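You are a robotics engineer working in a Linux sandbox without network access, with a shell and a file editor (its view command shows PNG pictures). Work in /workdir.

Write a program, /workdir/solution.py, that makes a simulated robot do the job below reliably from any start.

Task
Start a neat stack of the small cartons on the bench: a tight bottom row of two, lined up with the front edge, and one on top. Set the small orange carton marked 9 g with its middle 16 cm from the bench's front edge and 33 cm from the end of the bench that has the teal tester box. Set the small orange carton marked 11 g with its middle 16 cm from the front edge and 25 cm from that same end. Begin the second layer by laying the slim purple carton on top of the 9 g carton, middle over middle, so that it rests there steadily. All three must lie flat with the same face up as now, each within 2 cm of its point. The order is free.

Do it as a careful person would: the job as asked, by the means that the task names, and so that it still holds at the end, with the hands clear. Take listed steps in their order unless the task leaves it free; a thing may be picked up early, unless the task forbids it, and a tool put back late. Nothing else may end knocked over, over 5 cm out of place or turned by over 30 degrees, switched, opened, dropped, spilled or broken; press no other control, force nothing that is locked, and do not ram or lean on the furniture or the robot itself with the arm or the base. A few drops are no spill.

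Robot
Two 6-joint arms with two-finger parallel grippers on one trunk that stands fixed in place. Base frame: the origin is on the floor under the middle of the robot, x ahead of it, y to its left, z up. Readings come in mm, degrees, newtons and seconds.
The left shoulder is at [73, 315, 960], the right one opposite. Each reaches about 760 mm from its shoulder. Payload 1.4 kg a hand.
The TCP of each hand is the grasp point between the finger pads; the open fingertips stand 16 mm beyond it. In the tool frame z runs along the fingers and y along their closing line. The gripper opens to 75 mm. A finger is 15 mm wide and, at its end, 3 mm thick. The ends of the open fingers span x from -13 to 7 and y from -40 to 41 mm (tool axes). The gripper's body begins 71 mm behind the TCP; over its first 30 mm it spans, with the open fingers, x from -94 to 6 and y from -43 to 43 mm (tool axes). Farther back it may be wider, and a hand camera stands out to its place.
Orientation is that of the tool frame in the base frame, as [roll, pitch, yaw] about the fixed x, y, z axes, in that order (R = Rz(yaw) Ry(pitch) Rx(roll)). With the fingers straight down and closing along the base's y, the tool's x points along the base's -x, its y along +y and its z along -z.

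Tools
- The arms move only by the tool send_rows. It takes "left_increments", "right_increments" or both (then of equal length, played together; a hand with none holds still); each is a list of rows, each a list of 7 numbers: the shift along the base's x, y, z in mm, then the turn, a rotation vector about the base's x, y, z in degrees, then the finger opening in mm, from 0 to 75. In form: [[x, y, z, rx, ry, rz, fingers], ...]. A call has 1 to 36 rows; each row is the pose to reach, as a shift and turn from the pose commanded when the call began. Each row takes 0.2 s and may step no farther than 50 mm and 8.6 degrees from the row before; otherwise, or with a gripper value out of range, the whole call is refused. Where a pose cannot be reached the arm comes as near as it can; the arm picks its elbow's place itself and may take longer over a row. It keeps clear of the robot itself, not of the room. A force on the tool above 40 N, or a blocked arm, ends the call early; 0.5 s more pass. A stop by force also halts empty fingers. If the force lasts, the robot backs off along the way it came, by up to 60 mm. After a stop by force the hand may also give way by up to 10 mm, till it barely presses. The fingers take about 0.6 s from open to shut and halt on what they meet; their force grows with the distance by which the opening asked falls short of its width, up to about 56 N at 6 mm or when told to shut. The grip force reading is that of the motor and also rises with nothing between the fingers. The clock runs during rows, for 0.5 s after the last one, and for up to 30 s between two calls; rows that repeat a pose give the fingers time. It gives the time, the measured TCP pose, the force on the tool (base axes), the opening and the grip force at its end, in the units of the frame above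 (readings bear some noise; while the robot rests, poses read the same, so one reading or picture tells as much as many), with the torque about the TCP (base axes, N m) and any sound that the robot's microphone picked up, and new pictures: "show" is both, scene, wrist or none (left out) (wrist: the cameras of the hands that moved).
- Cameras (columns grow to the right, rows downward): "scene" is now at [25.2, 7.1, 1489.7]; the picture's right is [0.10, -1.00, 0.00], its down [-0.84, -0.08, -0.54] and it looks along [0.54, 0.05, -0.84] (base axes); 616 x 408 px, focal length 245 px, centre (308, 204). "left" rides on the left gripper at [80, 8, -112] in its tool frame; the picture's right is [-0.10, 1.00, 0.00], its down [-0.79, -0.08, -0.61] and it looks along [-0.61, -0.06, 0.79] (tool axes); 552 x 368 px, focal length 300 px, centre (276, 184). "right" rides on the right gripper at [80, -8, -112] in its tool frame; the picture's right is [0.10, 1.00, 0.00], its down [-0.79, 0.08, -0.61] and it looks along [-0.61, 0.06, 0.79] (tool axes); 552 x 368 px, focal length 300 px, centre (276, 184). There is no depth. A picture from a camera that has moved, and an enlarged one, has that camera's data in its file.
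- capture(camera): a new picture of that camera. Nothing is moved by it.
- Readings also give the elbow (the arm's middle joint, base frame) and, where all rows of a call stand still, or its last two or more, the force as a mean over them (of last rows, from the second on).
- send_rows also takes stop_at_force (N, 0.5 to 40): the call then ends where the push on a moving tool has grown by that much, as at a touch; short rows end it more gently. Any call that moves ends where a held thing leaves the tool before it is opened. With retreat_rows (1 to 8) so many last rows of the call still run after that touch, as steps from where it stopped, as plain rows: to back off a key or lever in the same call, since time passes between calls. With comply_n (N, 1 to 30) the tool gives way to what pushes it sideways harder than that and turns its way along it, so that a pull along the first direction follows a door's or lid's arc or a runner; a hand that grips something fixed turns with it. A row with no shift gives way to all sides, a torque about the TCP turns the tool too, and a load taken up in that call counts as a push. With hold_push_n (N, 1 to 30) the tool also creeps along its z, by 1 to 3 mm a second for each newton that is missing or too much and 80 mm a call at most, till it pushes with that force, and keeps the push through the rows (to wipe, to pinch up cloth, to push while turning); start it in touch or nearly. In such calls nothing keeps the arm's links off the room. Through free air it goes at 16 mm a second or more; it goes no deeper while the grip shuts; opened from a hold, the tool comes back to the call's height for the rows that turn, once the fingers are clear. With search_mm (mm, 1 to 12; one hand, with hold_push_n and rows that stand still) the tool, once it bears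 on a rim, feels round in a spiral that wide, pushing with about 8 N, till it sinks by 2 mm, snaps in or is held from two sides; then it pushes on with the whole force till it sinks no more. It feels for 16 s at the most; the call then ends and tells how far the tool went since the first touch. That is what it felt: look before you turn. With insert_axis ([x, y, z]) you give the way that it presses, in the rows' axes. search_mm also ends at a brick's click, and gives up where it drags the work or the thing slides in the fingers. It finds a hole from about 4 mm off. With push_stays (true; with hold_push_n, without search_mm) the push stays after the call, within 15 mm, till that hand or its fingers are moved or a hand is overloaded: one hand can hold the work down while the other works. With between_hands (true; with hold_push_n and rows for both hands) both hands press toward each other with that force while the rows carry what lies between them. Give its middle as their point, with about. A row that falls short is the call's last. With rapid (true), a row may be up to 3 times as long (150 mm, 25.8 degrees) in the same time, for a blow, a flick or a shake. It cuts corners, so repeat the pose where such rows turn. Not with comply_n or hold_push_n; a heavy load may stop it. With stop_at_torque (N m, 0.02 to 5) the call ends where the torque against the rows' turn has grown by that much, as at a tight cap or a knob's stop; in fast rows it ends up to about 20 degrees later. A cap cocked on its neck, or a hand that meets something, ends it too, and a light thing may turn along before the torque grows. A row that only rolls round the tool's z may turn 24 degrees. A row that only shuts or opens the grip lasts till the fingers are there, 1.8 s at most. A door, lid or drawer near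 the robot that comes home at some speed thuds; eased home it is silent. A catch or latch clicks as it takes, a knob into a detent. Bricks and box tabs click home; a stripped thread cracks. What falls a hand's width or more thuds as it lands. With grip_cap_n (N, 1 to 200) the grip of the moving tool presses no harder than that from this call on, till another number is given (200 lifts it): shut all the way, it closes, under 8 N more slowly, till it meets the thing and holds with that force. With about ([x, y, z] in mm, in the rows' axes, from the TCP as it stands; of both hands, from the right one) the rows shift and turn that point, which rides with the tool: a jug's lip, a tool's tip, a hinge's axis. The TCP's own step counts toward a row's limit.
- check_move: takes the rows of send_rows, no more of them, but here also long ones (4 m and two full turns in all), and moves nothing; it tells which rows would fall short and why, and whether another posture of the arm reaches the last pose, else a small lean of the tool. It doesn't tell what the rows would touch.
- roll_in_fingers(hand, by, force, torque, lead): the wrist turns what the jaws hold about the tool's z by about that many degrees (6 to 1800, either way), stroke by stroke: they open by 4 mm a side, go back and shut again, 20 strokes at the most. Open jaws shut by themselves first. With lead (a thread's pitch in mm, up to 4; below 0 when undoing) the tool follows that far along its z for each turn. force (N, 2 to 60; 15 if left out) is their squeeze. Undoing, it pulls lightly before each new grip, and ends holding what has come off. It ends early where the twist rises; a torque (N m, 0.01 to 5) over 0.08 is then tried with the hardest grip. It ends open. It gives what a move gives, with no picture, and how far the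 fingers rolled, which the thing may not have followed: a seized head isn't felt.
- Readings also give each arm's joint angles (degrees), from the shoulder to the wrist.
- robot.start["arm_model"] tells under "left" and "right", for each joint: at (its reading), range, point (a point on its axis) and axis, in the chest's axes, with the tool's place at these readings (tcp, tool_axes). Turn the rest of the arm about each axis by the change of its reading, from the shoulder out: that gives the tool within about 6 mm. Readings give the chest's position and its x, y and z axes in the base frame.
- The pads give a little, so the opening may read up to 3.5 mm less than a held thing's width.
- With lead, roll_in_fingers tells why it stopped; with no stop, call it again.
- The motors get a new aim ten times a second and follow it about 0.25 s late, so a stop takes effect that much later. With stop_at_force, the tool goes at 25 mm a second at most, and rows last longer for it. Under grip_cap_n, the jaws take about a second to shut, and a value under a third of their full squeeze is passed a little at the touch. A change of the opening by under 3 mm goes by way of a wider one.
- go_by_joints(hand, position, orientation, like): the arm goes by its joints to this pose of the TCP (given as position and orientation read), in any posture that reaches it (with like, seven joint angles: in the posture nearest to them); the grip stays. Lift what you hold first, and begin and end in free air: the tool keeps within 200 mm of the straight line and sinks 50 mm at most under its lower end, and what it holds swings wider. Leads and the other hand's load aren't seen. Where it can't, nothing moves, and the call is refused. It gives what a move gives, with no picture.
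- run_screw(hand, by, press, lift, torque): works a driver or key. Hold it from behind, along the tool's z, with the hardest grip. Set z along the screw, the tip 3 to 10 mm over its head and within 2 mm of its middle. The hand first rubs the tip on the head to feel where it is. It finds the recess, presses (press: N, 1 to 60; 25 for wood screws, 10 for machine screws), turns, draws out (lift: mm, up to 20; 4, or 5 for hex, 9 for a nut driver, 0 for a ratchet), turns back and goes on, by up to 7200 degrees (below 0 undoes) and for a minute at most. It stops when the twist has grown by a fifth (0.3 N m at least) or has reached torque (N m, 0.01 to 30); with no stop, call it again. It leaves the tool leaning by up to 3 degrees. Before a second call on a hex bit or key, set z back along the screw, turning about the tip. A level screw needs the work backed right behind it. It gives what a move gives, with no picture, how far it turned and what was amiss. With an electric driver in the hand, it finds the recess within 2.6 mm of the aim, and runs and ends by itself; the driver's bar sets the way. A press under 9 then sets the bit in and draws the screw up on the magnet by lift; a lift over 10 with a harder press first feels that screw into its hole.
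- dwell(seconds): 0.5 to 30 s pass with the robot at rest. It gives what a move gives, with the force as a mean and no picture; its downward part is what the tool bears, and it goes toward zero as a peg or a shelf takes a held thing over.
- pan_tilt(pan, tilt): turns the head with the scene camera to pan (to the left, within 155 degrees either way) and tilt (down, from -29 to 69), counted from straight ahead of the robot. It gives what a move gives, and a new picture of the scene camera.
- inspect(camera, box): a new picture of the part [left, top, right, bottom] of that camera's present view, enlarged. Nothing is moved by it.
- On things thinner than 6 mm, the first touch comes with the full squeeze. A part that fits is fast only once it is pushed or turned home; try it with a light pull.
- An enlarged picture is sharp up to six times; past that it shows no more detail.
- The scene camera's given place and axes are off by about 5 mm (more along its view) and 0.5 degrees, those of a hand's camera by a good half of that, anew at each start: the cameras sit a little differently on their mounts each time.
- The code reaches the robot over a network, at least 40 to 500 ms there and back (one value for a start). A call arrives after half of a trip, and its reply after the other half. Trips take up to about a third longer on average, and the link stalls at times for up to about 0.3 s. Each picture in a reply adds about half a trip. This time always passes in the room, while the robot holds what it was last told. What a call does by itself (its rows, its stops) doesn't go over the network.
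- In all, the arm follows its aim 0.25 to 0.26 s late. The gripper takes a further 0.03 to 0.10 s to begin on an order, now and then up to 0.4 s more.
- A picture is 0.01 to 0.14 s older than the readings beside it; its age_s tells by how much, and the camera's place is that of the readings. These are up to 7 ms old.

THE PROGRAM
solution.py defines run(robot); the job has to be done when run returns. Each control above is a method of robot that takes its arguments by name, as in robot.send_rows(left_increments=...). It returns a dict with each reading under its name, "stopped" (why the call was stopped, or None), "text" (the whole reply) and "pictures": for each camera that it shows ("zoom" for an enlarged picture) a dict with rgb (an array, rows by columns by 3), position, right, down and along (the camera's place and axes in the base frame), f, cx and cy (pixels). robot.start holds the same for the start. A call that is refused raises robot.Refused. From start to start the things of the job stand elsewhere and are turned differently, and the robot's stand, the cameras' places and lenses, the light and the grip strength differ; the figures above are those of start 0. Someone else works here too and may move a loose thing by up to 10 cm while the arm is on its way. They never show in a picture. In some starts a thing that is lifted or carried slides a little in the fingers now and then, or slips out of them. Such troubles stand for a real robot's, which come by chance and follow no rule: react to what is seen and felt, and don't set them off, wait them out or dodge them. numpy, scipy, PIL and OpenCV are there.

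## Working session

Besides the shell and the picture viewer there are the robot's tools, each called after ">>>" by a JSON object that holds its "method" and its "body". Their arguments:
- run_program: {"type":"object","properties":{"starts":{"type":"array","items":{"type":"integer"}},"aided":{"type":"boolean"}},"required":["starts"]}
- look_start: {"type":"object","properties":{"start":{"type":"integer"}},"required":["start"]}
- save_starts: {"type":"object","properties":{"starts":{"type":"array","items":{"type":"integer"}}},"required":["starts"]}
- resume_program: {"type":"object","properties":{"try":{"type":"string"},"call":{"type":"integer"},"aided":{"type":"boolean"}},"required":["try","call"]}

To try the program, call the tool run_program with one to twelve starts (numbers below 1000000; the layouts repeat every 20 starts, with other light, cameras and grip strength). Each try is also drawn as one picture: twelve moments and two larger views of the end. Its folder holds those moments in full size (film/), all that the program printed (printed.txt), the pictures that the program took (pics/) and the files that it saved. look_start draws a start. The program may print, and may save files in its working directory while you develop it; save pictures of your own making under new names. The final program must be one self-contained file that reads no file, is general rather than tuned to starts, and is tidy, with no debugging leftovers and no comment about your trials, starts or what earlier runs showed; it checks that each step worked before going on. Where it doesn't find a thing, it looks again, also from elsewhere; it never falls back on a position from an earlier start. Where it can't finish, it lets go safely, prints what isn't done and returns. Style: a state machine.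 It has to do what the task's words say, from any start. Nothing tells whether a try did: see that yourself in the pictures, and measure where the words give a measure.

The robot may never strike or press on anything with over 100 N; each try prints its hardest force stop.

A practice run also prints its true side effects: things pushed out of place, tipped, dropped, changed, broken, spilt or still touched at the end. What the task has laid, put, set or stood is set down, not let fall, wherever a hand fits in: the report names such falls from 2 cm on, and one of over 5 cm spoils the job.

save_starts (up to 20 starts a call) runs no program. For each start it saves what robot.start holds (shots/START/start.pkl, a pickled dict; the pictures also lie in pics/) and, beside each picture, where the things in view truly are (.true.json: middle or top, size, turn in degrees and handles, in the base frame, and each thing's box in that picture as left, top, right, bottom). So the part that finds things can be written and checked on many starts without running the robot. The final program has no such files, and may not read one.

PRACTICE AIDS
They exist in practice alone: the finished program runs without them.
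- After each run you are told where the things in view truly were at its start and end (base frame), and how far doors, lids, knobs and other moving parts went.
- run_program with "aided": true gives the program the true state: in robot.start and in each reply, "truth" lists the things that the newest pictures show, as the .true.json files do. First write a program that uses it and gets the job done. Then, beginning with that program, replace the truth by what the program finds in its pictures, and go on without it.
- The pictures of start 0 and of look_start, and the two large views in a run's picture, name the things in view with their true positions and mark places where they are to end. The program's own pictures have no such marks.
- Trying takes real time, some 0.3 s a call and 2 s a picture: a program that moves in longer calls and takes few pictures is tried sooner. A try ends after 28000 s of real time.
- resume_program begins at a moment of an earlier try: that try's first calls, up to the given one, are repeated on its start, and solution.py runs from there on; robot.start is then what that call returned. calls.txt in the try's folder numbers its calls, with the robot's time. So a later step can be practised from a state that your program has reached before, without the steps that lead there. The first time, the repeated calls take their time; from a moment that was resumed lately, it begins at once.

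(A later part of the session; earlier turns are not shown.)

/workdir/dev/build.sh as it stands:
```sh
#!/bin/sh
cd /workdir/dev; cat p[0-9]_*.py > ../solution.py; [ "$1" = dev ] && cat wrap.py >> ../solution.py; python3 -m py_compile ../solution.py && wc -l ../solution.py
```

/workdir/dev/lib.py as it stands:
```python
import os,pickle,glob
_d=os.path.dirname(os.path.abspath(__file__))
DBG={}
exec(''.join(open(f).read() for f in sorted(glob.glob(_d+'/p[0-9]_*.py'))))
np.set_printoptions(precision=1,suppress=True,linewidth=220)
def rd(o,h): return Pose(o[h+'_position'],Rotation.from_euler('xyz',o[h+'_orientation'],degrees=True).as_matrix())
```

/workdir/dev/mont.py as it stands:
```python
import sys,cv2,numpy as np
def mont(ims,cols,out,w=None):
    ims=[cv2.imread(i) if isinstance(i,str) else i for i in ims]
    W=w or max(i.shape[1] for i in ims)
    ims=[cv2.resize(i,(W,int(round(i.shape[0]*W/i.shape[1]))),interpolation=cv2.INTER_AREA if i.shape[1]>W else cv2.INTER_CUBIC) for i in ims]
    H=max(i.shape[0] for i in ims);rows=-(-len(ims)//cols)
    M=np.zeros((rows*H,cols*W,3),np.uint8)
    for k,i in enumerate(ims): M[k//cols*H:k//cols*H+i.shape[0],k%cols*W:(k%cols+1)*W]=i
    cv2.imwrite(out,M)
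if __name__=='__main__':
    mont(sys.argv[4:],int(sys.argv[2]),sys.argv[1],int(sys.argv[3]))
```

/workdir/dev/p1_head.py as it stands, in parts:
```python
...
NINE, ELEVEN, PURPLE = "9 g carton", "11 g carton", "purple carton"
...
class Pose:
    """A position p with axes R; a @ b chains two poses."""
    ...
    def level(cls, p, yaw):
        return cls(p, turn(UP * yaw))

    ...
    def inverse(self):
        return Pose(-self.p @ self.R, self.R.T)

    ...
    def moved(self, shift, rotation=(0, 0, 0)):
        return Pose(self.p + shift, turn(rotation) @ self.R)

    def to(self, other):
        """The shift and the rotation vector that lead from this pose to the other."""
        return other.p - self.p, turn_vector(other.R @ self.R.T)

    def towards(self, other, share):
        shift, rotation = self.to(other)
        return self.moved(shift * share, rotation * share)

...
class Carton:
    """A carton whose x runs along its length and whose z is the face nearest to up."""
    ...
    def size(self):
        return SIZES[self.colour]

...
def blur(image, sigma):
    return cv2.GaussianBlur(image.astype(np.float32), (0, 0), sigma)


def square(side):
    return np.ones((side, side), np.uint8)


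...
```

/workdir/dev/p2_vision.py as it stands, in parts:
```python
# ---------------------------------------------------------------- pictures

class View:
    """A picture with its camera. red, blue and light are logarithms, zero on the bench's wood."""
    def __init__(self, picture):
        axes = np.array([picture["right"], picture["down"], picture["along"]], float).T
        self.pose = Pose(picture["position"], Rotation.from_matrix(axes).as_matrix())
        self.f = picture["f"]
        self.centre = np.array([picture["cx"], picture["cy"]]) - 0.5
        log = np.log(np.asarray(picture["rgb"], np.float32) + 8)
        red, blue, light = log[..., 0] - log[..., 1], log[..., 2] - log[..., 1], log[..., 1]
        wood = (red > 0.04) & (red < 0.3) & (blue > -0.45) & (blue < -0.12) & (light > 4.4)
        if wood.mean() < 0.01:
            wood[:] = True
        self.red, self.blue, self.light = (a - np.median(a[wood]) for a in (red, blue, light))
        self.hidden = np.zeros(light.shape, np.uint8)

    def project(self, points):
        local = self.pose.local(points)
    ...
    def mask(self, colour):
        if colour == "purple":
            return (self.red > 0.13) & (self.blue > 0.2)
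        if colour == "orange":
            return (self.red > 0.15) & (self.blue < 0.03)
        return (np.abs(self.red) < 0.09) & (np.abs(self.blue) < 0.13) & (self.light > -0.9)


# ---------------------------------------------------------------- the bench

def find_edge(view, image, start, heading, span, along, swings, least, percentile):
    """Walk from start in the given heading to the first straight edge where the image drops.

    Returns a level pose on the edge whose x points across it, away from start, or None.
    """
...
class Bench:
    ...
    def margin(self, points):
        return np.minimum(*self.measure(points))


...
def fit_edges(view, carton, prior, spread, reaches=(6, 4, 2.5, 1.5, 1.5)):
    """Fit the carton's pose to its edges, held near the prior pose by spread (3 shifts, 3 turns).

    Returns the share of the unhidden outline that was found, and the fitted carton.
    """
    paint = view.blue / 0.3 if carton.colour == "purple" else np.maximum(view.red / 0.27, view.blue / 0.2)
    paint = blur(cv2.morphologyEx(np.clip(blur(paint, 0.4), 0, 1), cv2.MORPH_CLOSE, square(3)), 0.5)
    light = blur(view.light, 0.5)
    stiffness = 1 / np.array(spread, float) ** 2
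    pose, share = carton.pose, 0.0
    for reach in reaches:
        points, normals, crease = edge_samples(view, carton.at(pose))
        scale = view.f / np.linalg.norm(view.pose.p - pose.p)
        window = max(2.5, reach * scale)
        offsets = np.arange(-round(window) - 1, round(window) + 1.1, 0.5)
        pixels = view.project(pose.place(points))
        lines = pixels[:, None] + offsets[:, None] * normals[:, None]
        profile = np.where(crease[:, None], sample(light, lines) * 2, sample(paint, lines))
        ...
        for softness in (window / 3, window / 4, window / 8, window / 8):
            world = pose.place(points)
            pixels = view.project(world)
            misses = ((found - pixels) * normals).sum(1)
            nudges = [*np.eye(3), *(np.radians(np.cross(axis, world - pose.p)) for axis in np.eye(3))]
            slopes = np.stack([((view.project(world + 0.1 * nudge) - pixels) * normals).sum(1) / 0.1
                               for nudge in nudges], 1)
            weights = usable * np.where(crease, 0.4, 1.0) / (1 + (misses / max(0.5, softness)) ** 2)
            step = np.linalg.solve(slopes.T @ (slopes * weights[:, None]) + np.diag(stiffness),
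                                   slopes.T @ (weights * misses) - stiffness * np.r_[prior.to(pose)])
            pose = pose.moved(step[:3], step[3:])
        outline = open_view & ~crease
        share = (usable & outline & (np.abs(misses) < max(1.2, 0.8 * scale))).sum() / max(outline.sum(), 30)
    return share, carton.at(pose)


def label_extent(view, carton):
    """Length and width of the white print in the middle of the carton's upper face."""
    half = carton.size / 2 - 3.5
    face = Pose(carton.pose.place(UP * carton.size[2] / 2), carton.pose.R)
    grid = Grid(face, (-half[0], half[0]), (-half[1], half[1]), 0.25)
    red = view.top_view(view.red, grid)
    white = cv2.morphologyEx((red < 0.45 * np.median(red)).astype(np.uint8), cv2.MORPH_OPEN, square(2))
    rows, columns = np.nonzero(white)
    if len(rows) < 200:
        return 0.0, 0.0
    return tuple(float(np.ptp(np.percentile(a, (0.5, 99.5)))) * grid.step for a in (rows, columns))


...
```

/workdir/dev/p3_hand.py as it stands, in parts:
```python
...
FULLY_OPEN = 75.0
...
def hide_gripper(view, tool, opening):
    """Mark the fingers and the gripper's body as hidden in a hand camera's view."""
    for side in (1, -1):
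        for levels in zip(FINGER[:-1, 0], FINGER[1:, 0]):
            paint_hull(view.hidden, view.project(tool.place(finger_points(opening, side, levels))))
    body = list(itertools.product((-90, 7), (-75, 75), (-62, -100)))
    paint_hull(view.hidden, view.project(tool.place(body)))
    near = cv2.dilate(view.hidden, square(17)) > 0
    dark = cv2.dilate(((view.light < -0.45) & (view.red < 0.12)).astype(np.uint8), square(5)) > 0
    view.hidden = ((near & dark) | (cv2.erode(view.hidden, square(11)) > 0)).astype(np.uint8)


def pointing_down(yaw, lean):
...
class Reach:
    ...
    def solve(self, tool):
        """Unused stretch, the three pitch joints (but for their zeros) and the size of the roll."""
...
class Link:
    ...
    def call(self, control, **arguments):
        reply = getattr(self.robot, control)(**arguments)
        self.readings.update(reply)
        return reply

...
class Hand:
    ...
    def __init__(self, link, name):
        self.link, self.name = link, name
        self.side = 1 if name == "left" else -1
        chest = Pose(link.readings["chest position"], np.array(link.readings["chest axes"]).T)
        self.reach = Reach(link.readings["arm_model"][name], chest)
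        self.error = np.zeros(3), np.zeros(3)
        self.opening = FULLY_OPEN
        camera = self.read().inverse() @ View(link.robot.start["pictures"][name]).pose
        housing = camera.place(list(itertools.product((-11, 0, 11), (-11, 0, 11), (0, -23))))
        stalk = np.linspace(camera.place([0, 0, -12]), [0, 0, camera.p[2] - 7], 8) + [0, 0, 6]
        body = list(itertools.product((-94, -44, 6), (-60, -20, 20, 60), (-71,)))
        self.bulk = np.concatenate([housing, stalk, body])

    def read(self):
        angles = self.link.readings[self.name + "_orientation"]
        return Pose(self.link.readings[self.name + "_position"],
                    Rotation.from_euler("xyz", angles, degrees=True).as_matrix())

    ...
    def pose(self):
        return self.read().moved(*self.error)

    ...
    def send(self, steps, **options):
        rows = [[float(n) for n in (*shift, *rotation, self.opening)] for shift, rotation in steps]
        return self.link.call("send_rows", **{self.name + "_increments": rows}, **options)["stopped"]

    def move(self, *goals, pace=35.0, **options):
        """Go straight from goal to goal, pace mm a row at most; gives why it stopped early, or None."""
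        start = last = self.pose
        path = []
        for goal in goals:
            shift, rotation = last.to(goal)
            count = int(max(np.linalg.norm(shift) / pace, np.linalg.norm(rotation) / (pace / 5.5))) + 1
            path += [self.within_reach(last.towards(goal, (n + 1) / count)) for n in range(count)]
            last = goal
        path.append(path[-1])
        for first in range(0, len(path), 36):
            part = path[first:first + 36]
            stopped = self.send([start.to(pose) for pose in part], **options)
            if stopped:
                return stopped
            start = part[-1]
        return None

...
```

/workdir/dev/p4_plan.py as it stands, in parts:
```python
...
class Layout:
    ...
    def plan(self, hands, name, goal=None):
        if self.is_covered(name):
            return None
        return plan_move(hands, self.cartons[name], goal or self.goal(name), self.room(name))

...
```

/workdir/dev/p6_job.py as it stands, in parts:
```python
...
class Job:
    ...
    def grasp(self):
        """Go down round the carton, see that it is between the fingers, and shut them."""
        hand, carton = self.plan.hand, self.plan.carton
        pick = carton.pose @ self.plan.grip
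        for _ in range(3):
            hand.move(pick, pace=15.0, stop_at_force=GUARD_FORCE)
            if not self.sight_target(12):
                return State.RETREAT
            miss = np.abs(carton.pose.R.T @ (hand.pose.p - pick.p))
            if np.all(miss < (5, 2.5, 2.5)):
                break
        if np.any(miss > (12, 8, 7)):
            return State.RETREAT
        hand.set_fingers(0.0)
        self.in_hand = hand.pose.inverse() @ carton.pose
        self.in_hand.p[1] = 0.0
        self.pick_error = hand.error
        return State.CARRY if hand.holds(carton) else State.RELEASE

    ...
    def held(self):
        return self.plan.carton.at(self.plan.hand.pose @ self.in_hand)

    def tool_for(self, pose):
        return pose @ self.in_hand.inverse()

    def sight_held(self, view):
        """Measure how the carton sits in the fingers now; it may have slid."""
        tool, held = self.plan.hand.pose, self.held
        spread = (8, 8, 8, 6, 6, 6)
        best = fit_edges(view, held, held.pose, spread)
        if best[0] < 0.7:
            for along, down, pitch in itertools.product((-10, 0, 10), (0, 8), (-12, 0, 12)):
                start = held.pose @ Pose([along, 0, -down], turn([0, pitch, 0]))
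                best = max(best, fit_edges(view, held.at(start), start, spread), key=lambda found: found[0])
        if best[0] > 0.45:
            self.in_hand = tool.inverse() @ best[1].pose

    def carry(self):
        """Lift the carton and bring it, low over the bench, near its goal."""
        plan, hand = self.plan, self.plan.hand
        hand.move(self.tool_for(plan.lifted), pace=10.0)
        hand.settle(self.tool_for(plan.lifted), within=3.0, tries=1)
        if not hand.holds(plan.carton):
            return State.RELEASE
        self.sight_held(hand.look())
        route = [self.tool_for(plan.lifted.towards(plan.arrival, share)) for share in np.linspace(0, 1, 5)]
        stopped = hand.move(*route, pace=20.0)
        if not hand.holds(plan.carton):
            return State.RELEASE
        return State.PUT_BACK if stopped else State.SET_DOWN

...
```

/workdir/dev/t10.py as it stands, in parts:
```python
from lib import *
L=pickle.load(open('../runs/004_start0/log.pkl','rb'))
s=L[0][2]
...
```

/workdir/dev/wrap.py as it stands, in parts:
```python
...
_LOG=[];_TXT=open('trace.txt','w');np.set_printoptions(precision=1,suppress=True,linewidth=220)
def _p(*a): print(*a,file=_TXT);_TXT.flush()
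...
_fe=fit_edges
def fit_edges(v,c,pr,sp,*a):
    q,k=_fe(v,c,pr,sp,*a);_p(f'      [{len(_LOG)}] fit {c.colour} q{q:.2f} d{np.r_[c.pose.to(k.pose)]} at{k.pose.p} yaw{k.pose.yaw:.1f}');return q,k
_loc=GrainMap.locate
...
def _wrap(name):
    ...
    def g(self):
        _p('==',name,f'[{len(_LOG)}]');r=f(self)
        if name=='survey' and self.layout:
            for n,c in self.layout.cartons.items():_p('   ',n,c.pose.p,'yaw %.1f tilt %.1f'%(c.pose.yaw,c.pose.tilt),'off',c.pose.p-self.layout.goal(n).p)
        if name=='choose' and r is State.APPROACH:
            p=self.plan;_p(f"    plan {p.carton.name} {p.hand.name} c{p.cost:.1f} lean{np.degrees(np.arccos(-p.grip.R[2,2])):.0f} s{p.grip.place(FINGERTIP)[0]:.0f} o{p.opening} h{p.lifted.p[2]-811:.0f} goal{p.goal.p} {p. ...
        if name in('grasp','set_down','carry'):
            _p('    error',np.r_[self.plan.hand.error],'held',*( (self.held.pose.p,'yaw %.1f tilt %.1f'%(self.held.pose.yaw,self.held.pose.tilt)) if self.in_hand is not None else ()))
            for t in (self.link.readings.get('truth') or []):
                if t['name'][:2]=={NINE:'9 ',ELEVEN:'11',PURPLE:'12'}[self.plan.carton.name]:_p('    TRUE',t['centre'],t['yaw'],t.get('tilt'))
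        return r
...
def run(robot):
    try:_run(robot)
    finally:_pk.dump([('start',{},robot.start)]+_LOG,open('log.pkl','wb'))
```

View /tmp/m.png

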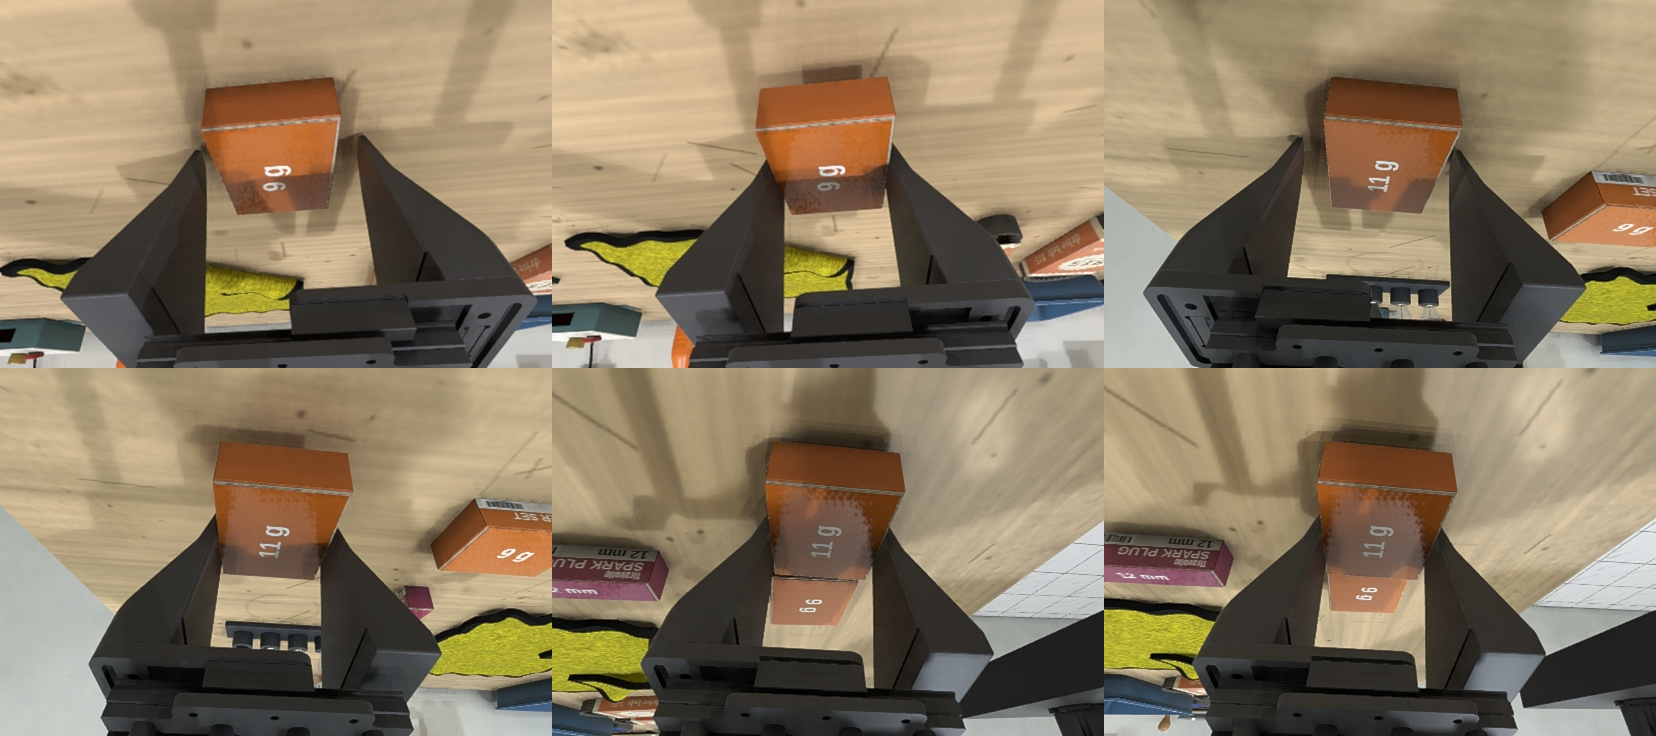

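```bash
cd /workdir/dev; cat > t12.py <<'E'
from lib import *
from mont import mont
L=pickle.load(open('../runs/004_start0/log.pkl','rb'))
ims=[]
for n in (51,70):
    o=L[n][2];p=list(o['pictures'].values())[0];v=View(p)
    paint=np.maximum(v.red/0.27,v.blue/0.2)
    for im in (p['rgb'][...,::-1],v.red/0.8,v.blue/1.6+0.5,paint):
        if im.ndim==2: im=np.repeat((np.clip(im,0,1)*255).astype(np.uint8)[...,None],3,2)
        ims.append(np.ascontiguousarray(im[50:270,180:400]))
mont(ims,4,'/tmp/m.png',400)
E
python3 t12.py
```

```text
(no output)
```

View /tmp/m.png

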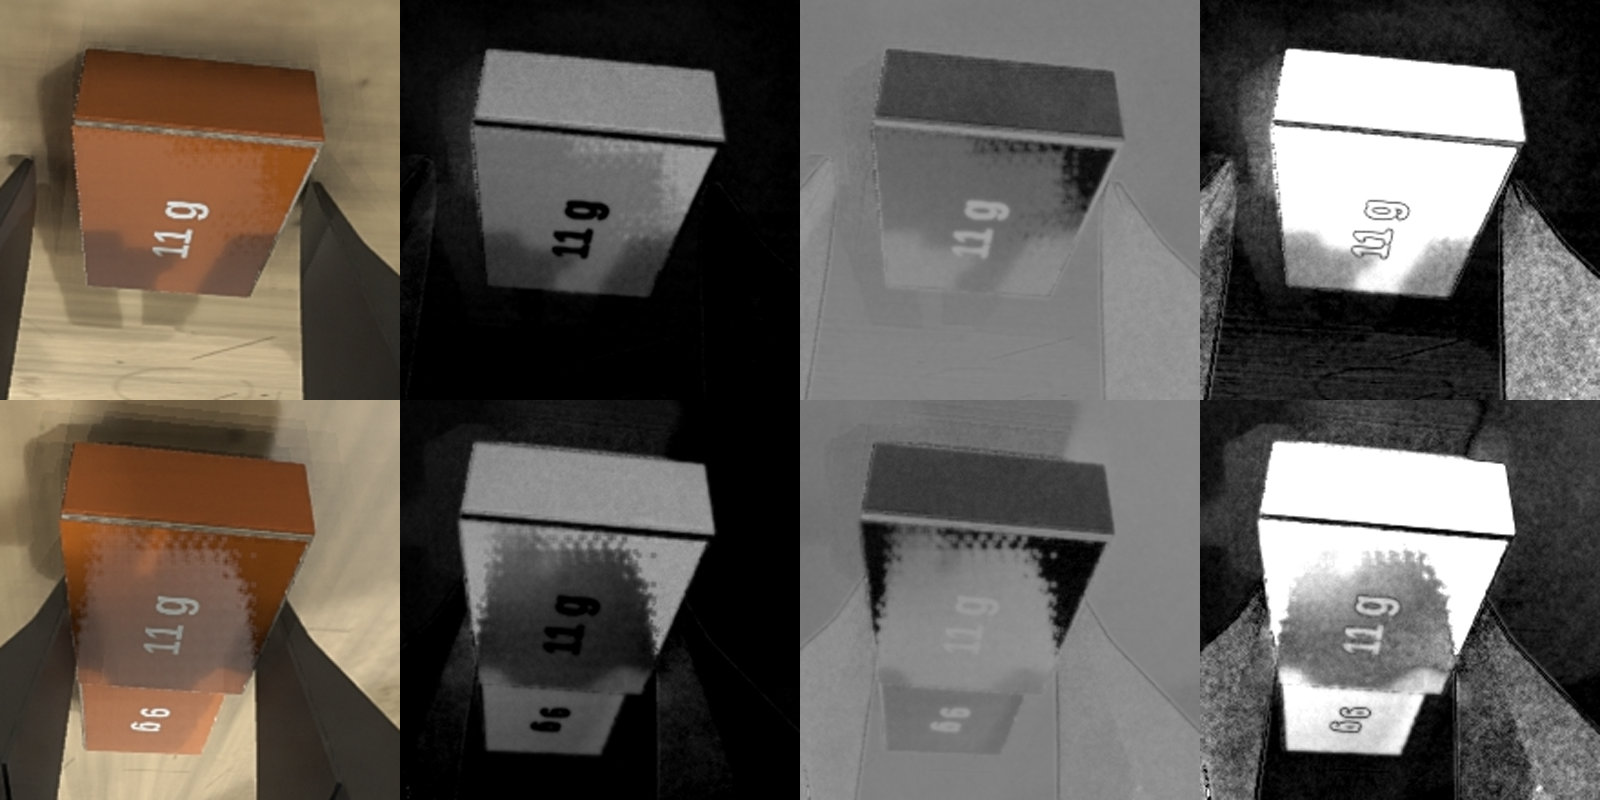

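```bash
cd /workdir/runs/004_start0; awk '/== approach \[209\]/{f=1} f' trace.txt | grep -v "miss \[" | grep -v -E "^    \[[0-9]+\] t" | awk '{ if (match($0,/\[[0-9]+\] fit/)) {k=substr($0,RSTART,RLENGTH); c[k]++; if (c[k]>2) next}; print substr($0,1,130)}' | grep -v -E "^    (9|11|purple) (g )?carton" | sed -n '1,12p;95,190p'
```

```text
== approach [209]
      [211] fit orange q0.79 d[ 1.3 -0.  -1.   0.3 -0.5  0.3] at[448.2  -1.1 810. ] yaw89.2
      [215] fit orange q0.77 d[-0.1 -0.3  0.6  0.1 -1.  -0.5] at[447.7  -6.4 811.6] yaw88.4
== grasp [215]
      [217] fit orange q0.68 d[-1.6  0.3 -0.8 -0.7  0.4  3.6] at[445.3  -2.8 810.2] yaw89.4
      [219] fit orange q0.49 d[ 2.  -0.2  0.5  1.   0.3 -2.9] at[446.9  -5.3 811.5] yaw89.0
    error [-1.4 -8.2  2.   0.3  2.2 -3.4] held
    TRUE [447.0, -6.0, 811.0] -91.0 0
== retreat [219]
== survey [220]
      [223] fit orange q0.99 d[-1.1 -0.3 -0.   0.   0.  -4. ] at[460.1  79.6 811. ] yaw89.0
      [223] fit orange q0.43 d[-1.1 -0.3 -0.   0.   0.  -3.4] at[446.1  77.  833. ] yaw92.6
      [313] fit orange q0.81 d[-0.6  0.5 -0.5 -0.4 -0.1  0.2] at[459.7  -1.  817.4] yaw90.0
      grain 0.74 d[ 0.8 -0.8  0.1 -0.2 -0.2 -0.2]
      [319] fit orange q0.89 d[-0.3  1.3 -1.  -0.3  0.8  0.8] at[459.8   2.5 814. ] yaw90.5
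      grain 0.74 d[ 0.4 -1.   0.6  0.1  0.2 -0.1]
    error [-0.5 -6.8  2.  -0.3  2.1 -2.9] held [460.2   1.5 814.6] yaw 90.5 tilt 0.9
    TRUE [458.0, 2.0, 813.0] -87.0 4
== release [319]
== retreat [320]
== survey [321]
      [324] fit orange q0.88 d[-1.5  0.9  0.  -0.  -0.  -0.9] at[457.7   4.1 811. ] yaw-87.9
      [324] fit orange q0.73 d[-1.2  2.6 -0.   0.   0.   5. ] at[444.    3.6 833. ] yaw-88.0
      [325] fit orange q0.93 d[ 1.   0.2 -0.  -0.   0.  -4.1] at[460.1  79.4 811. ] yaw88.9
      [325] fit orange q0.46 d[-5.  -2.1 -0.   0.   0.   5.3] at[446.1  76.5 833. ] yaw92.3
      [326] fit purple q0.77 d[-0.3  1.  -0.   0.  -0.  -3.3] at[594.8  65.1 811.5] yaw-0.3
      [326] fit purple q0.44 d[-1.7 -1.3 -0.   0.   0.  -2.1] at[577.1  62.7 833.5] yaw0.9
== choose [326]
    plan purple carton left c3.3 lean35 s0 o49.0 h38 goal[460.1  79.4 833.5] -90
== approach [327]
      [329] fit purple q0.98 d[-3.5  0.5  2.3  0.8  0.   2.9] at[591.4  65.7 813.8] yaw-0.4
      [332] fit purple q0.95 d[ 0.5  0.6 -0.9  0.9 -0.3  2.9] at[594.3  62.7 810.6] yaw-0.5
== grasp [332]
      [334] fit purple q0.73 d[ 1.3  3.1 -0.2  0.7 -0.9  6.8] at[596.1  68.2 811.3] yaw0.5
      [336] fit purple q0.70 d[10.7  0.8 -0.1 -0.3 -0.2  5.8] at[595.5  66.  811.4] yaw-0.5
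      [338] fit purple q0.69 d[ 0.3  2.3  0.  -0.3 -0.1  6. ] at[595.1  65.4 811.5] yaw-0.3
    error [ 0.5 -0.  -2.4 -0.7  1.5 -1.3] held [594.8  67.3 811.5] yaw -0.3 tilt 0.0
    TRUE [594.0, 69.0, 812.0] 180.0 2
== carry [339]
      [342] fit purple q0.89 d[-2.4  2.2  1.3 -0.5  0.8 -0.5] at[592.9  68.6 853.5] yaw-0.8
    error [ 0.5 -0.  -2.4 -0.7  1.5 -1.3] held [461.9  79.3 857.3] yaw -89.6 tilt 3.7
    TRUE [459.0, 77.0, 858.0] 91.0 2
== set_down [343]
      [344] fit purple q0.60 d[-0.6  1.1  2.1 -3.6  0.3 -1.6] at[461.3  80.4 859.4] yaw-91.2
      [344] fit purple q0.46 d[-0.8 -8.4  3.4  3.5 -0.3 -2.2] at[461.1  80.9 860.2] yaw-91.4
      grain 0.88 d[-2.9 -1.2  1.   1.8 -1.5  0.5]
      [348] fit purple q1.00 d[ 0.3  0.8 -0.2  0.4 -0.3  0.7] at[461.1  80.  841.3] yaw-89.6
      grain 0.83 d[ 1.4  2.1  0.3 -0.  -0.   0.3]
      [353] fit purple q1.00 d[-0.1  0.   0.4  0.3 -0.3 -0.1] at[461.   78.6 834.3] yaw-90.1
      grain 0.82 d[-0.3 -0.2 -0.1  0.  -0.  -0.1]
    error [-1.3  0.7 -1.3  1.1  0.1 -0.5] held [460.7  78.4 834.2] yaw -90.1 tilt 0.4
    TRUE [460.0, 75.0, 834.0] 91.0 0
== release [353]
== retreat [354]
== survey [355]
      [358] fit orange q0.85 d[-5.4 -1.1  0.  -0.  -0.  -1. ] at[457.6   4.  811. ] yaw-88.0
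      [358] fit orange q0.72 d[-5.2 -0.  -0.  -0.   0.  -3.5] at[443.9   4.9 833. ] yaw-87.5
      [359] fit orange q0.81 d[-4.6  2.9 -0.   0.  -0.   5.2] at[460.5  79.9 811. ] yaw-90.8
      [359] fit orange q0.68 d[-1.5 -6.1 -0.   0.  -0.  -6.7] at[447.5  76.5 833. ] yaw-90.7
      [360] fit purple q0.83 d[ 2.1 -0.6  0.   0.   0.   0.6] at[475.1  77.7 811.5] yaw90.6
      [360] fit purple q1.00 d[ 0.1  0.9 -0.   0.  -0.  -2.7] at[460.7  76.6 833.5] yaw90.3
      [364] fit orange q0.82 d[-3.8 -0.1  0.  -0.  -0.  -1. ] at[458.8   3.9 811. ] yaw-88.0
      [364] fit orange q0.70 d[-5.6 -1.1 -0.  -0.   0.  -3.4] at[444.9   4.  833. ] yaw-87.4
      [365] fit orange q0.79 d[-3.1 -6.2  0.   0.  -0.  -6.7] at[461.5  79.8 811. ] yaw-90.7
      [365] fit orange q0.67 d[-2.  -5.  -0.   0.  -0.  -6.6] at[448.4  75.8 833. ] yaw-90.6
      [366] fit purple q0.83 d[ 1.1 -0.7  0.   0.   0.   0.5] at[476.4  78.5 811.5] yaw-89.5
      [366] fit purple q1.00 d[-1.   0.7 -0.   0.  -0.  -5.5] at[461.7  76.6 833.5] yaw-89.5
      [368] fit orange q0.89 d[-4.2 -0.7  0.   0.  -0.  -0.8] at[456.3   4.  811. ] yaw-87.8
      [368] fit orange q0.76 d[-3.9  2.4 -0.  -0.   0.  -0.7] at[442.8   5.8 833. ] yaw-87.7
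      [369] fit orange q0.79 d[-3.4 -3.3 -0.   0.  -0.  -6.7] at[459.1  79.3 811. ] yaw-90.7
      [369] fit orange q0.74 d[-0.3 -3.4 -0.   0.  -0.  -3.7] at[446.3  77.6 833. ] yaw-90.7
      [370] fit purple q0.83 d[-1.  -1.3  0.  -0.   0.  -2.4] at[473.6  76.6 811.5] yaw-89.4
      [370] fit purple q1.00 d[-1.1  0.2 -0.   0.  -0.  -5.5] at[459.2  76.4 833.5] yaw-89.5
      [374] fit orange q0.83 d[-4.4 -1.   0.  -0.  -0.  -1.1] at[458.2   3.6 811. ] yaw91.9
      [374] fit orange q0.71 d[-4.3  0.1 -0.  -0.   0.  -0.4] at[443.7   4.5 833. ] yaw92.6
      [375] fit orange q0.82 d[-3.5  3.1 -0.   0.  -0.   5.3] at[461.1  79.6 811. ] yaw-90.7
      [375] fit orange q0.72 d[-2.4 -5.8 -0.   0.  -0.  -6.6] at[447.5  76.2 833. ] yaw-90.6
      [376] fit purple q0.83 d[ 2.  -1.3  0.   0.   0.   0.6] at[476.6  77.3 811.5] yaw-89.4
      [376] fit purple q0.99 d[-0.   0.2 -0.   0.  -0.  -2.7] at[461.4  76.2 833.5] yaw-89.7
```

```bash
cd /workdir/dev; cat > t13.py <<'E'
from lib import *
from mont import mont
L=pickle.load(open('../runs/004_start0/log.pkl','rb'))
ims=[]
for n,col,p,yaw in ((358,'orange',[457.6,4,811],-88),(359,'orange',[460.5,79.9,811],-90.8),(360,'purple',[460.7,76.6,833.5],90.3),(325,'orange',[460.1,79.4,811],88.9)):
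    pic=L[n][2]['pictures']['zoom'];v=View(pic);c=Carton(col,Pose.level(p,yaw))
    print(n,label_extent(v,c))
    im=np.ascontiguousarray(pic['rgb'][...,::-1]);ims.append(im)
mont(ims,2,'/tmp/m.png',616)
E
python3 t13.py
```

```text
358 (44.75, 26.042500000000008)
359 (62.0, 29.5)
360 (27.0, 6.0)
325 (19.75, 13.25)
```

View /tmp/m.png

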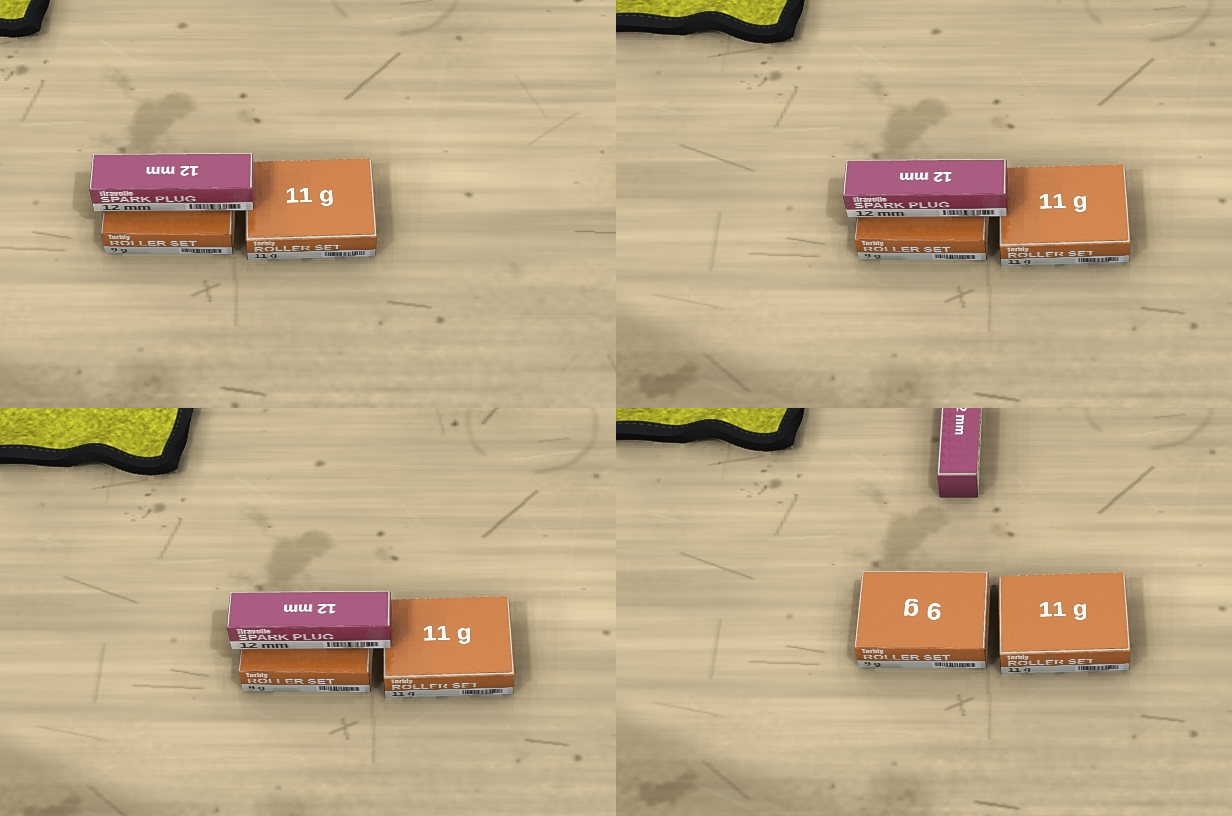

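```bash
cd /workdir/dev; python3 - <<'E'
import re
def sub(f,a,b):
    s=open(f).read();assert s.count(a)==1,(f,a,s.count(a));open(f,'w').write(s.replace(a,b))
# paint
sub('p2_vision.py','''        self.hidden = np.zeros(light.shape, np.uint8)
''','''        self.hidden = np.zeros(light.shape, np.uint8)
        self.gripper = np.zeros(light.shape, bool)
''')
sub('p2_vision.py','''        return (np.abs(self.red) < 0.09) & (np.abs(self.blue) < 0.13) & (self.light > -0.9)
''','''        return (np.abs(self.red) < 0.09) & (np.abs(self.blue) < 0.13) & (self.light > -0.9)

    def paint(self, colour):
        """From 0 to 1, how much each pixel looks like a carton of this colour or like its white print."""
        coloured = np.minimum(self.blue / 0.3, self.red / 0.1) if colour == "purple" else self.red / 0.25
        white = np.where(self.gripper, 0, self.blue / (0.3 if colour == "purple" else 0.2))
        paint = np.clip(blur(np.maximum(coloured, white), 0.4), 0, 1)
        return blur(cv2.morphologyEx(paint, cv2.MORPH_CLOSE, square(3)), 0.5)
''')
sub('p2_vision.py','''    paint = view.blue / 0.3 if carton.colour == "purple" else np.maximum(view.red / 0.27, view.blue / 0.2)
    paint = blur(cv2.morphologyEx(np.clip(blur(paint, 0.4), 0, 1), cv2.MORPH_CLOSE, square(3)), 0.5)
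    light = blur(view.light, 0.5)
    stiffness = 1 / np.array(spread, float) ** 2
''','''    paint, light = view.paint(carton.colour), blur(view.light, 0.5)
    axes = np.kron(np.eye(2), prior.R)
    stiffness = axes @ np.diag(1 / np.array(spread, float) ** 2) @ axes.T
''')
sub('p2_vision.py','''held near the prior pose by spread (3 shifts, 3 turns).''','''held near the prior pose by spread (3 shifts, 3 turns; its own axes).''')
sub('p2_vision.py','''            step = np.linalg.solve(slopes.T @ (slopes * weights[:, None]) + np.diag(stiffness),
                                   slopes.T @ (weights * misses) - stiffness * np.r_[prior.to(pose)])''','''            step = np.linalg.solve(slopes.T @ (slopes * weights[:, None]) + stiffness,
                                   slopes.T @ (weights * misses) - stiffness @ np.r_[prior.to(pose)])''')
sub('p2_vision.py','''    half = carton.size / 2 - 3.5
    face''','''    half = np.minimum(carton.size[:2] / 2 - 3.5, (20, 11))
    face''')
sub('p3_hand.py','''    dark = cv2.dilate(((view.light < -0.45) & (view.red < 0.12)).astype(np.uint8), square(5)) > 0
    view.hidden = ((near & dark) | (cv2.erode(view.hidden, square(11)) > 0)).astype(np.uint8)
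''','''    dark = cv2.dilate(((view.light < -0.45) & (view.red < 0.12)).astype(np.uint8), square(5)) > 0
    view.gripper = near
    view.hidden = ((near & dark) | (cv2.erode(view.hidden, square(11)) > 0)).astype(np.uint8)
''')
# aim tracking
sub('p3_hand.py','''        self.opening = FULLY_OPEN
        camera''','''        self.aim = self.read()  # the pose last commanded, which the soft joints trail
        self.opening = FULLY_OPEN
        camera''')
sub('p3_hand.py','''        return self.link.call("send_rows", **{self.name + "_increments": rows}, **options)["stopped"]
''','''        stopped = self.link.call("send_rows", **{self.name + "_increments": rows}, **options)["stopped"]
        self.aim = self.read() if stopped else self.aim.moved(*steps[-1])
        return stopped
''')
sub('p3_hand.py','''        start = last = self.pose
        path = []
''','''        shift, rotation = self.read().to(self.aim)
        astray = np.linalg.norm(shift) > 22 or np.linalg.norm(rotation) > 5
        start = last = self.aim.moved(*self.error) if astray else self.pose
        path = []
''')
sub('p6_job.py','''    def tool_for(self, pose):
        return pose @ self.in_hand.inverse()
''','''    def tool_for(self, pose):
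        """The tool's pose that brings the held carton there, as level as the arm's reach allows."""
        level, planned = pose @ self.in_hand.inverse(), pose @ self.plan.grip
        for share in np.linspace(0, 1, 5):
            axes = level.towards(planned, share).R
            tool = Pose(pose.p - axes @ self.in_hand.p, axes)
            if self.plan.hand.margin(tool) > 6:
                break
        return tool
''')
s=open('p6_job.py').read()
a=s.index('        tool, held = self.plan.hand.pose, self.held\n');b=s.index('    def carry(self)')
s=s[:a]+'''        share, seen = fit_edges(view, self.held, self.held.pose, (8, 3, 8, 0.01, 4, 0.01))
        if share > 0.45:
            self.in_hand = self.plan.hand.pose.inverse() @ seen.pose

'''+s[b:]
open('p6_job.py','w').write(s)
sub('p6_job.py','''        self.in_hand = hand.pose.inverse() @ carton.pose
        self.in_hand.p[1] = 0.0
''','''        lying = hand.pose.inverse() @ carton.pose
        across = np.sign(lying.R[1, 1]) * np.array([0.0, 1.0, 0.0])
        self.in_hand = lying.moved(lying.p * [0, -1, 0], np.degrees(np.cross(lying.R[:, 1], across)))
''')
# wrapper: context for offline tests
sub('wrap.py','''def fit_edges(v,c,pr,sp,*a):
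    q,k=_fe(v,c,pr,sp,*a);''','''_CTX=[];_ST=['']
def fit_edges(v,c,pr,sp,*a):
    q,k=_fe(v,c,pr,sp,*a)
    _CTX.append(dict(n=len(_LOG),state=_ST[0],cam=(v.pose.p,v.pose.R),colour=c.colour,name=c.name,start=(c.pose.p,c.pose.R),fit=(k.pose.p,k.pose.R),q=q,spread=sp))
    ''')
sub('wrap.py',"_p('==',name,f'[{len(_LOG)}]');r=f(self)","_p('==',name,f'[{len(_LOG)}]');_ST[0]=name;r=f(self)")
sub('wrap.py',"open('log.pkl','wb'))","open('log.pkl','wb'));_pk.dump(_CTX,open('ctx.pkl','wb'))")
sub('wrap.py',"yaw{k.pose.yaw:.1f}');return q,k","yaw{k.pose.yaw:.1f} tilt{k.pose.tilt:.1f}',*[f\"TRUE {t['centre']} {t['yaw']} {t.get('tilt')}\" for t in (_LOG[-1][2].get('truth') or []) if c.name and t['name'][:2]=={NINE:'9 ',ELEVEN:'11',PURPLE:'12'}[c.name]]);return q,k")
E
./build.sh dev; nproc
```

```text
1258 ../solution.py
2
```

>>> {"method": "run_program", "body": {"starts": [0,1,2,3,4,5,6,7], "aided": true}}

```text
start 0: the program ran to its end; ended at 192 s after 113 calls; force stops 0; side effects: none; picture: runs/005_start0/film.png
truly, at the start (base frame, mm): 9 g roller box middle [452.0, 423.0, 811.0], turned 180.0 degrees; bench top top [700.0, 550.0, 800.0], turned 180.0 degrees; 11 g roller box middle [426.0, -72.0, 811.0], turned 180.0 degrees; 12 mm spark plug box middle [594.0, 64.0, 811.0], turned 180.0 degrees; sundries drawer middle [493.0, 68.0, 679.0], slid to 0.0 (shut 0.0, open 330.0); plugs drawer middle [493.0, 550.0, 679.0], slid to 0.0 (shut 0.0, open 330.0)
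truly, at the end (base frame, mm): 9 g roller box middle [460.0, 76.0, 811.0], turned 90.0 degrees; bench top top [700.0, 550.0, 800.0], turned 180.0 degrees; 11 g roller box middle [458.0, 0.0, 811.0], turned -90.0 degrees; 12 mm spark plug box middle [459.0, 75.0, 833.0], turned 90.0 degrees
truly, parts that move: sundries drawer slides from 0 (shut) to 330 (open) mm: 0 at the start, 0 to 0 on the way, 0 at the end; plugs drawer slides from 0 (shut) to 330 (open) mm: 0 at the start, 0 to 0 on the way, 0 at the end; test button slides from 0 (shut) to 4 (open) mm: -0 at the start, -0 to -0 on the way, -0 at the end
Done.

start 1: the program ran to its end; ended at 121 s after 87 calls; force stops 0; side effects: 9 g roller box was let fall 2 cm into its place; picture: runs/005_start1/film.png
truly, at the start (base frame, mm): 9 g roller box middle [490.0, 137.0, 811.0], turned 180.0 degrees; bench top top [750.0, 500.0, 800.0], turned 180.0 degrees; 11 g roller box middle [507.0, -173.0, 811.0], turned 180.0 degrees; 12 mm spark plug box middle [638.0, -127.0, 811.0], turned 180.0 degrees; plugs drawer middle [543.0, 500.0, 679.0], slid to 0.0 (shut 0.0, open 330.0); sundries drawer middle [543.0, 18.0, 679.0], slid to 0.0 (shut 0.0, open 330.0)
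truly, at the end (base frame, mm): 9 g roller box middle [510.0, 48.0, 811.0], turned 100.0 degrees; bench top top [750.0, 500.0, 800.0], turned 180.0 degrees; 11 g roller box middle [510.0, -50.0, 811.0], turned -90.0 degrees; 12 mm spark plug box middle [638.0, -127.0, 811.0], turned 180.0 degrees
truly, parts that move: plugs drawer slides from 0 (shut) to 330 (open) mm: 0 at the start, 0 to 0 on the way, 0 at the end; sundries drawer slides from 0 (shut) to 330 (open) mm: 0 at the start, 0 to 0 on the way, 0 at the end
Not done: the bench and the three cartons could not all be found.

start 2: the program ran to its end; ended at 187 s after 102 calls; force stops 0; side effects: none; picture: runs/005_start2/film.png
truly, at the start (base frame, mm): 9 g roller box middle [446.0, 184.0, 811.0], turned 180.0 degrees; bench top top [700.0, 500.0, 800.0], turned 180.0 degrees; 11 g roller box middle [463.0, -234.0, 811.0], turned 180.0 degrees; 12 mm spark plug box middle [542.0, -136.0, 811.0], turned 180.0 degrees; plugs drawer middle [493.0, 500.0, 679.0], slid to 0.0 (shut 0.0, open 330.0); sundries drawer middle [493.0, 18.0, 679.0], slid to 0.0 (shut 0.0, open 330.0); blackened bulb middle [700.0, -151.0, 832.0], turned 180.0 degrees; indicator bulb middle [700.0, -116.0, 832.0], turned 180.0 degrees; indicator bulb middle [700.0, -81.0, 832.0], turned 180.0 degrees; bulb rack middle [700.0, -134.0, 812.0], turned 180.0 degrees
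truly, at the end (base frame, mm): 9 g roller box middle [463.0, 35.0, 811.0], turned 90.0 degrees; bench top top [700.0, 500.0, 800.0], turned 180.0 degrees; 11 g roller box middle [463.0, -47.0, 811.0], turned -90.0 degrees; 12 mm spark plug box middle [463.0, 31.0, 833.0], turned -91.0 degrees
truly, parts that move: plugs drawer slides from 0 (shut) to 330 (open) mm: 0 at the start, 0 to 0 on the way, 0 at the end; sundries drawer slides from 0 (shut) to 330 (open) mm: 0 at the start, 0 to 0 on the way, 0 at the end; test button slides from 0 (shut) to 4 (open) mm: -0 at the start, -0 to -0 on the way, -0 at the end; tester power switch turns from -12 (shut) to 12 (open) degrees: -12 at the start, -12 to -12 on the way, -12 at the end
Done.

start 3: the program ran to its end; ended at 175 s after 103 calls; force stops 0; side effects: none; picture: runs/005_start3/film.png
truly, at the start (base frame, mm): 9 g roller box middle [397.0, 228.0, 811.0], turned 180.0 degrees; bench top top [650.0, 450.0, 800.0], turned 180.0 degrees; 11 g roller box middle [401.0, -215.0, 811.0], turned 180.0 degrees; 12 mm spark plug box middle [519.0, -141.0, 811.0], turned 180.0 degrees; sundries drawer middle [443.0, -32.0, 679.0], slid to 0.0 (shut 0.0, open 330.0); indicator bulb middle [650.0, -140.0, 832.0], turned 180.0 degrees; indicator bulb middle [650.0, -175.0, 832.0], turned 180.0 degrees; blackened bulb middle [650.0, -210.0, 832.0], turned 180.0 degrees; bulb rack middle [650.0, -194.0, 812.0], turned 180.0 degrees; microfibre cloth middle [690.0, 189.0, 805.0]
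truly, at the end (base frame, mm): 9 g roller box middle [410.0, -21.0, 811.0], turned 90.0 degrees; bench top top [650.0, 450.0, 800.0], turned 180.0 degrees; 11 g roller box middle [409.0, -96.0, 811.0], turned -90.0 degrees; 12 mm spark plug box middle [410.0, -21.0, 833.0], turned -90.0 degrees; plugs drawer middle [443.0, 450.0, 679.0], slid to 0.0 (shut 0.0, open 330.0)
truly, parts that move: sundries drawer slides from 0 (shut) to 330 (open) mm: 0 at the start, 0 to 0 on the way, 0 at the end; plugs drawer slides from 0 (shut) to 330 (open) mm: 0 at the start, 0 to 0 on the way, 0 at the end; tester power switch turns from -12 (shut) to 12 (open) degrees: -12 at the start, -12 to -12 on the way, -12 at the end
Done.

start 4: the program ran to its end; ended at 273 s after 154 calls; force stops 0; side effects: none; picture: runs/005_start4/film.png
truly, at the start (base frame, mm): 9 g roller box middle [439.0, 220.0, 811.0], turned 180.0 degrees; bench top top [700.0, 500.0, 800.0], turned 180.0 degrees; 11 g roller box middle [436.0, -152.0, 811.0], turned 180.0 degrees; 12 mm spark plug box middle [548.0, -51.0, 811.0], turned 180.0 degrees; plugs drawer middle [493.0, 500.0, 679.0], slid to 0.0 (shut 0.0, open 330.0); sundries drawer middle [493.0, 18.0, 679.0], slid to 0.0 (shut 0.0, open 330.0)
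truly, at the end (base frame, mm): 9 g roller box middle [463.0, 38.0, 811.0], turned 90.0 degrees; bench top top [700.0, 500.0, 800.0], turned 180.0 degrees; 11 g roller box middle [462.0, -46.0, 811.0], turned -91.0 degrees; 12 mm spark plug box middle [463.0, 42.0, 833.0], turned -90.0 degrees
truly, parts that move: plugs drawer slides from 0 (shut) to 330 (open) mm: 0 at the start, 0 to 0 on the way, 0 at the end; sundries drawer slides from 0 (shut) to 330 (open) mm: 0 at the start, 0 to 0 on the way, 0 at the end; tester power switch turns from -12 (shut) to 12 (open) degrees: -12 at the start, -12 to -12 on the way, -12 at the end
Done.

start 5: the program ran to its end; ended at 150 s after 109 calls; force stops 0; side effects: none; picture: runs/005_start5/film.png
truly, at the start (base frame, mm): 9 g roller box middle [456.0, 215.0, 811.0], turned 180.0 degrees; bench top top [700.0, 500.0, 800.0], turned 180.0 degrees; 11 g roller box middle [474.0, -150.0, 811.0], turned 180.0 degrees; 12 mm spark plug box middle [567.0, -58.0, 811.0], turned 180.0 degrees; plugs drawer middle [493.0, 500.0, 679.0], slid to 0.0 (shut 0.0, open 330.0); sundries drawer middle [493.0, 18.0, 679.0], slid to 0.0 (shut 0.0, open 330.0)
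truly, at the end (base frame, mm): 9 g roller box middle [461.0, 29.0, 811.0], turned 90.0 degrees; bench top top [700.0, 500.0, 800.0], turned 180.0 degrees; 11 g roller box middle [459.0, -50.0, 811.0], turned -90.0 degrees; 12 mm spark plug box middle [460.0, 27.0, 833.0], turned -90.0 degrees
truly, parts that move: plugs drawer slides from 0 (shut) to 330 (open) mm: 0 at the start, 0 to 0 on the way, 0 at the end; sundries drawer slides from 0 (shut) to 330 (open) mm: 0 at the start, 0 to 0 on the way, 0 at the end; tester power switch turns from -12 (shut) to 12 (open) degrees: -12 at the start, -12 to -12 on the way, -12 at the end
Done.

start 6: the program ran to its end; ended at 157 s after 102 calls; force stops 0; side effects: none; picture: runs/005_start6/film.png
truly, at the start (base frame, mm): 9 g roller box middle [436.0, 194.0, 811.0], turned 180.0 degrees; bench top top [700.0, 450.0, 800.0], turned 180.0 degrees; 11 g roller box middle [445.0, -220.0, 811.0], turned 180.0 degrees; 12 mm spark plug box middle [537.0, -171.0, 811.0], turned 180.0 degrees; sundries drawer middle [493.0, -32.0, 679.0], slid to 0.0 (shut 0.0, open 330.0)
truly, at the end (base frame, mm): 9 g roller box middle [459.0, -23.0, 811.0], turned 90.0 degrees; bench top top [700.0, 450.0, 800.0], turned 180.0 degrees; 11 g roller box middle [460.0, -100.0, 811.0], turned -90.0 degrees; 12 mm spark plug box middle [459.0, -24.0, 833.0], turned -91.0 degrees
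truly, parts that move: sundries drawer slides from 0 (shut) to 330 (open) mm: 0 at the start, 0 to 0 on the way, 0 at the end; plugs drawer slides from 0 (shut) to 330 (open) mm: 0 at the start, 0 to 0 on the way, 0 at the end
Done.

start 7: the program ran to its end; ended at 202 s after 135 calls; force stops 0; side effects: none; picture: runs/005_start7/film.png
truly, at the start (base frame, mm): 9 g roller box middle [371.0, 276.0, 811.0], turned 180.0 degrees; bench top top [650.0, 500.0, 800.0], turned 180.0 degrees; 11 g roller box middle [356.0, -112.0, 811.0], turned 180.0 degrees; 12 mm spark plug box middle [503.0, -21.0, 811.0], turned 180.0 degrees; sundries drawer middle [443.0, 18.0, 679.0], slid to 0.0 (shut 0.0, open 330.0); indicator bulb middle [650.0, -99.0, 832.0], turned 180.0 degrees; indicator bulb middle [650.0, -64.0, 832.0], turned 180.0 degrees; blackened bulb middle [650.0, -134.0, 832.0], turned 180.0 degrees; bulb rack middle [650.0, -118.0, 812.0], turned 180.0 degrees; plugs drawer middle [443.0, 500.0, 679.0], slid to 0.0 (shut 0.0, open 330.0)
truly, at the end (base frame, mm): 9 g roller box middle [408.0, 27.0, 811.0], turned 90.0 degrees; bench top top [650.0, 500.0, 800.0], turned 180.0 degrees; 11 g roller box middle [410.0, -51.0, 811.0], turned -90.0 degrees; 12 mm spark plug box middle [407.0, 26.0, 833.0], turned -90.0 degrees; plugs drawer middle [443.0, 500.0, 679.0], slid to 0.0 (shut 0.0, open 330.0)
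truly, parts that move: sundries drawer slides from 0 (shut) to 330 (open) mm: 0 at the start, 0 to 0 on the way, 0 at the end; plugs drawer slides from 0 (shut) to 330 (open) mm: 0 at the start, 0 to 0 on the way, 0 at the end; tester power switch turns from -12 (shut) to 12 (open) degrees: -12 at the start, -12 to -12 on the way, -12 at the end; test button slides from 0 (shut) to 4 (open) mm: -0 at the start, -0 to -0 on the way, -0 at the end
Done.
```

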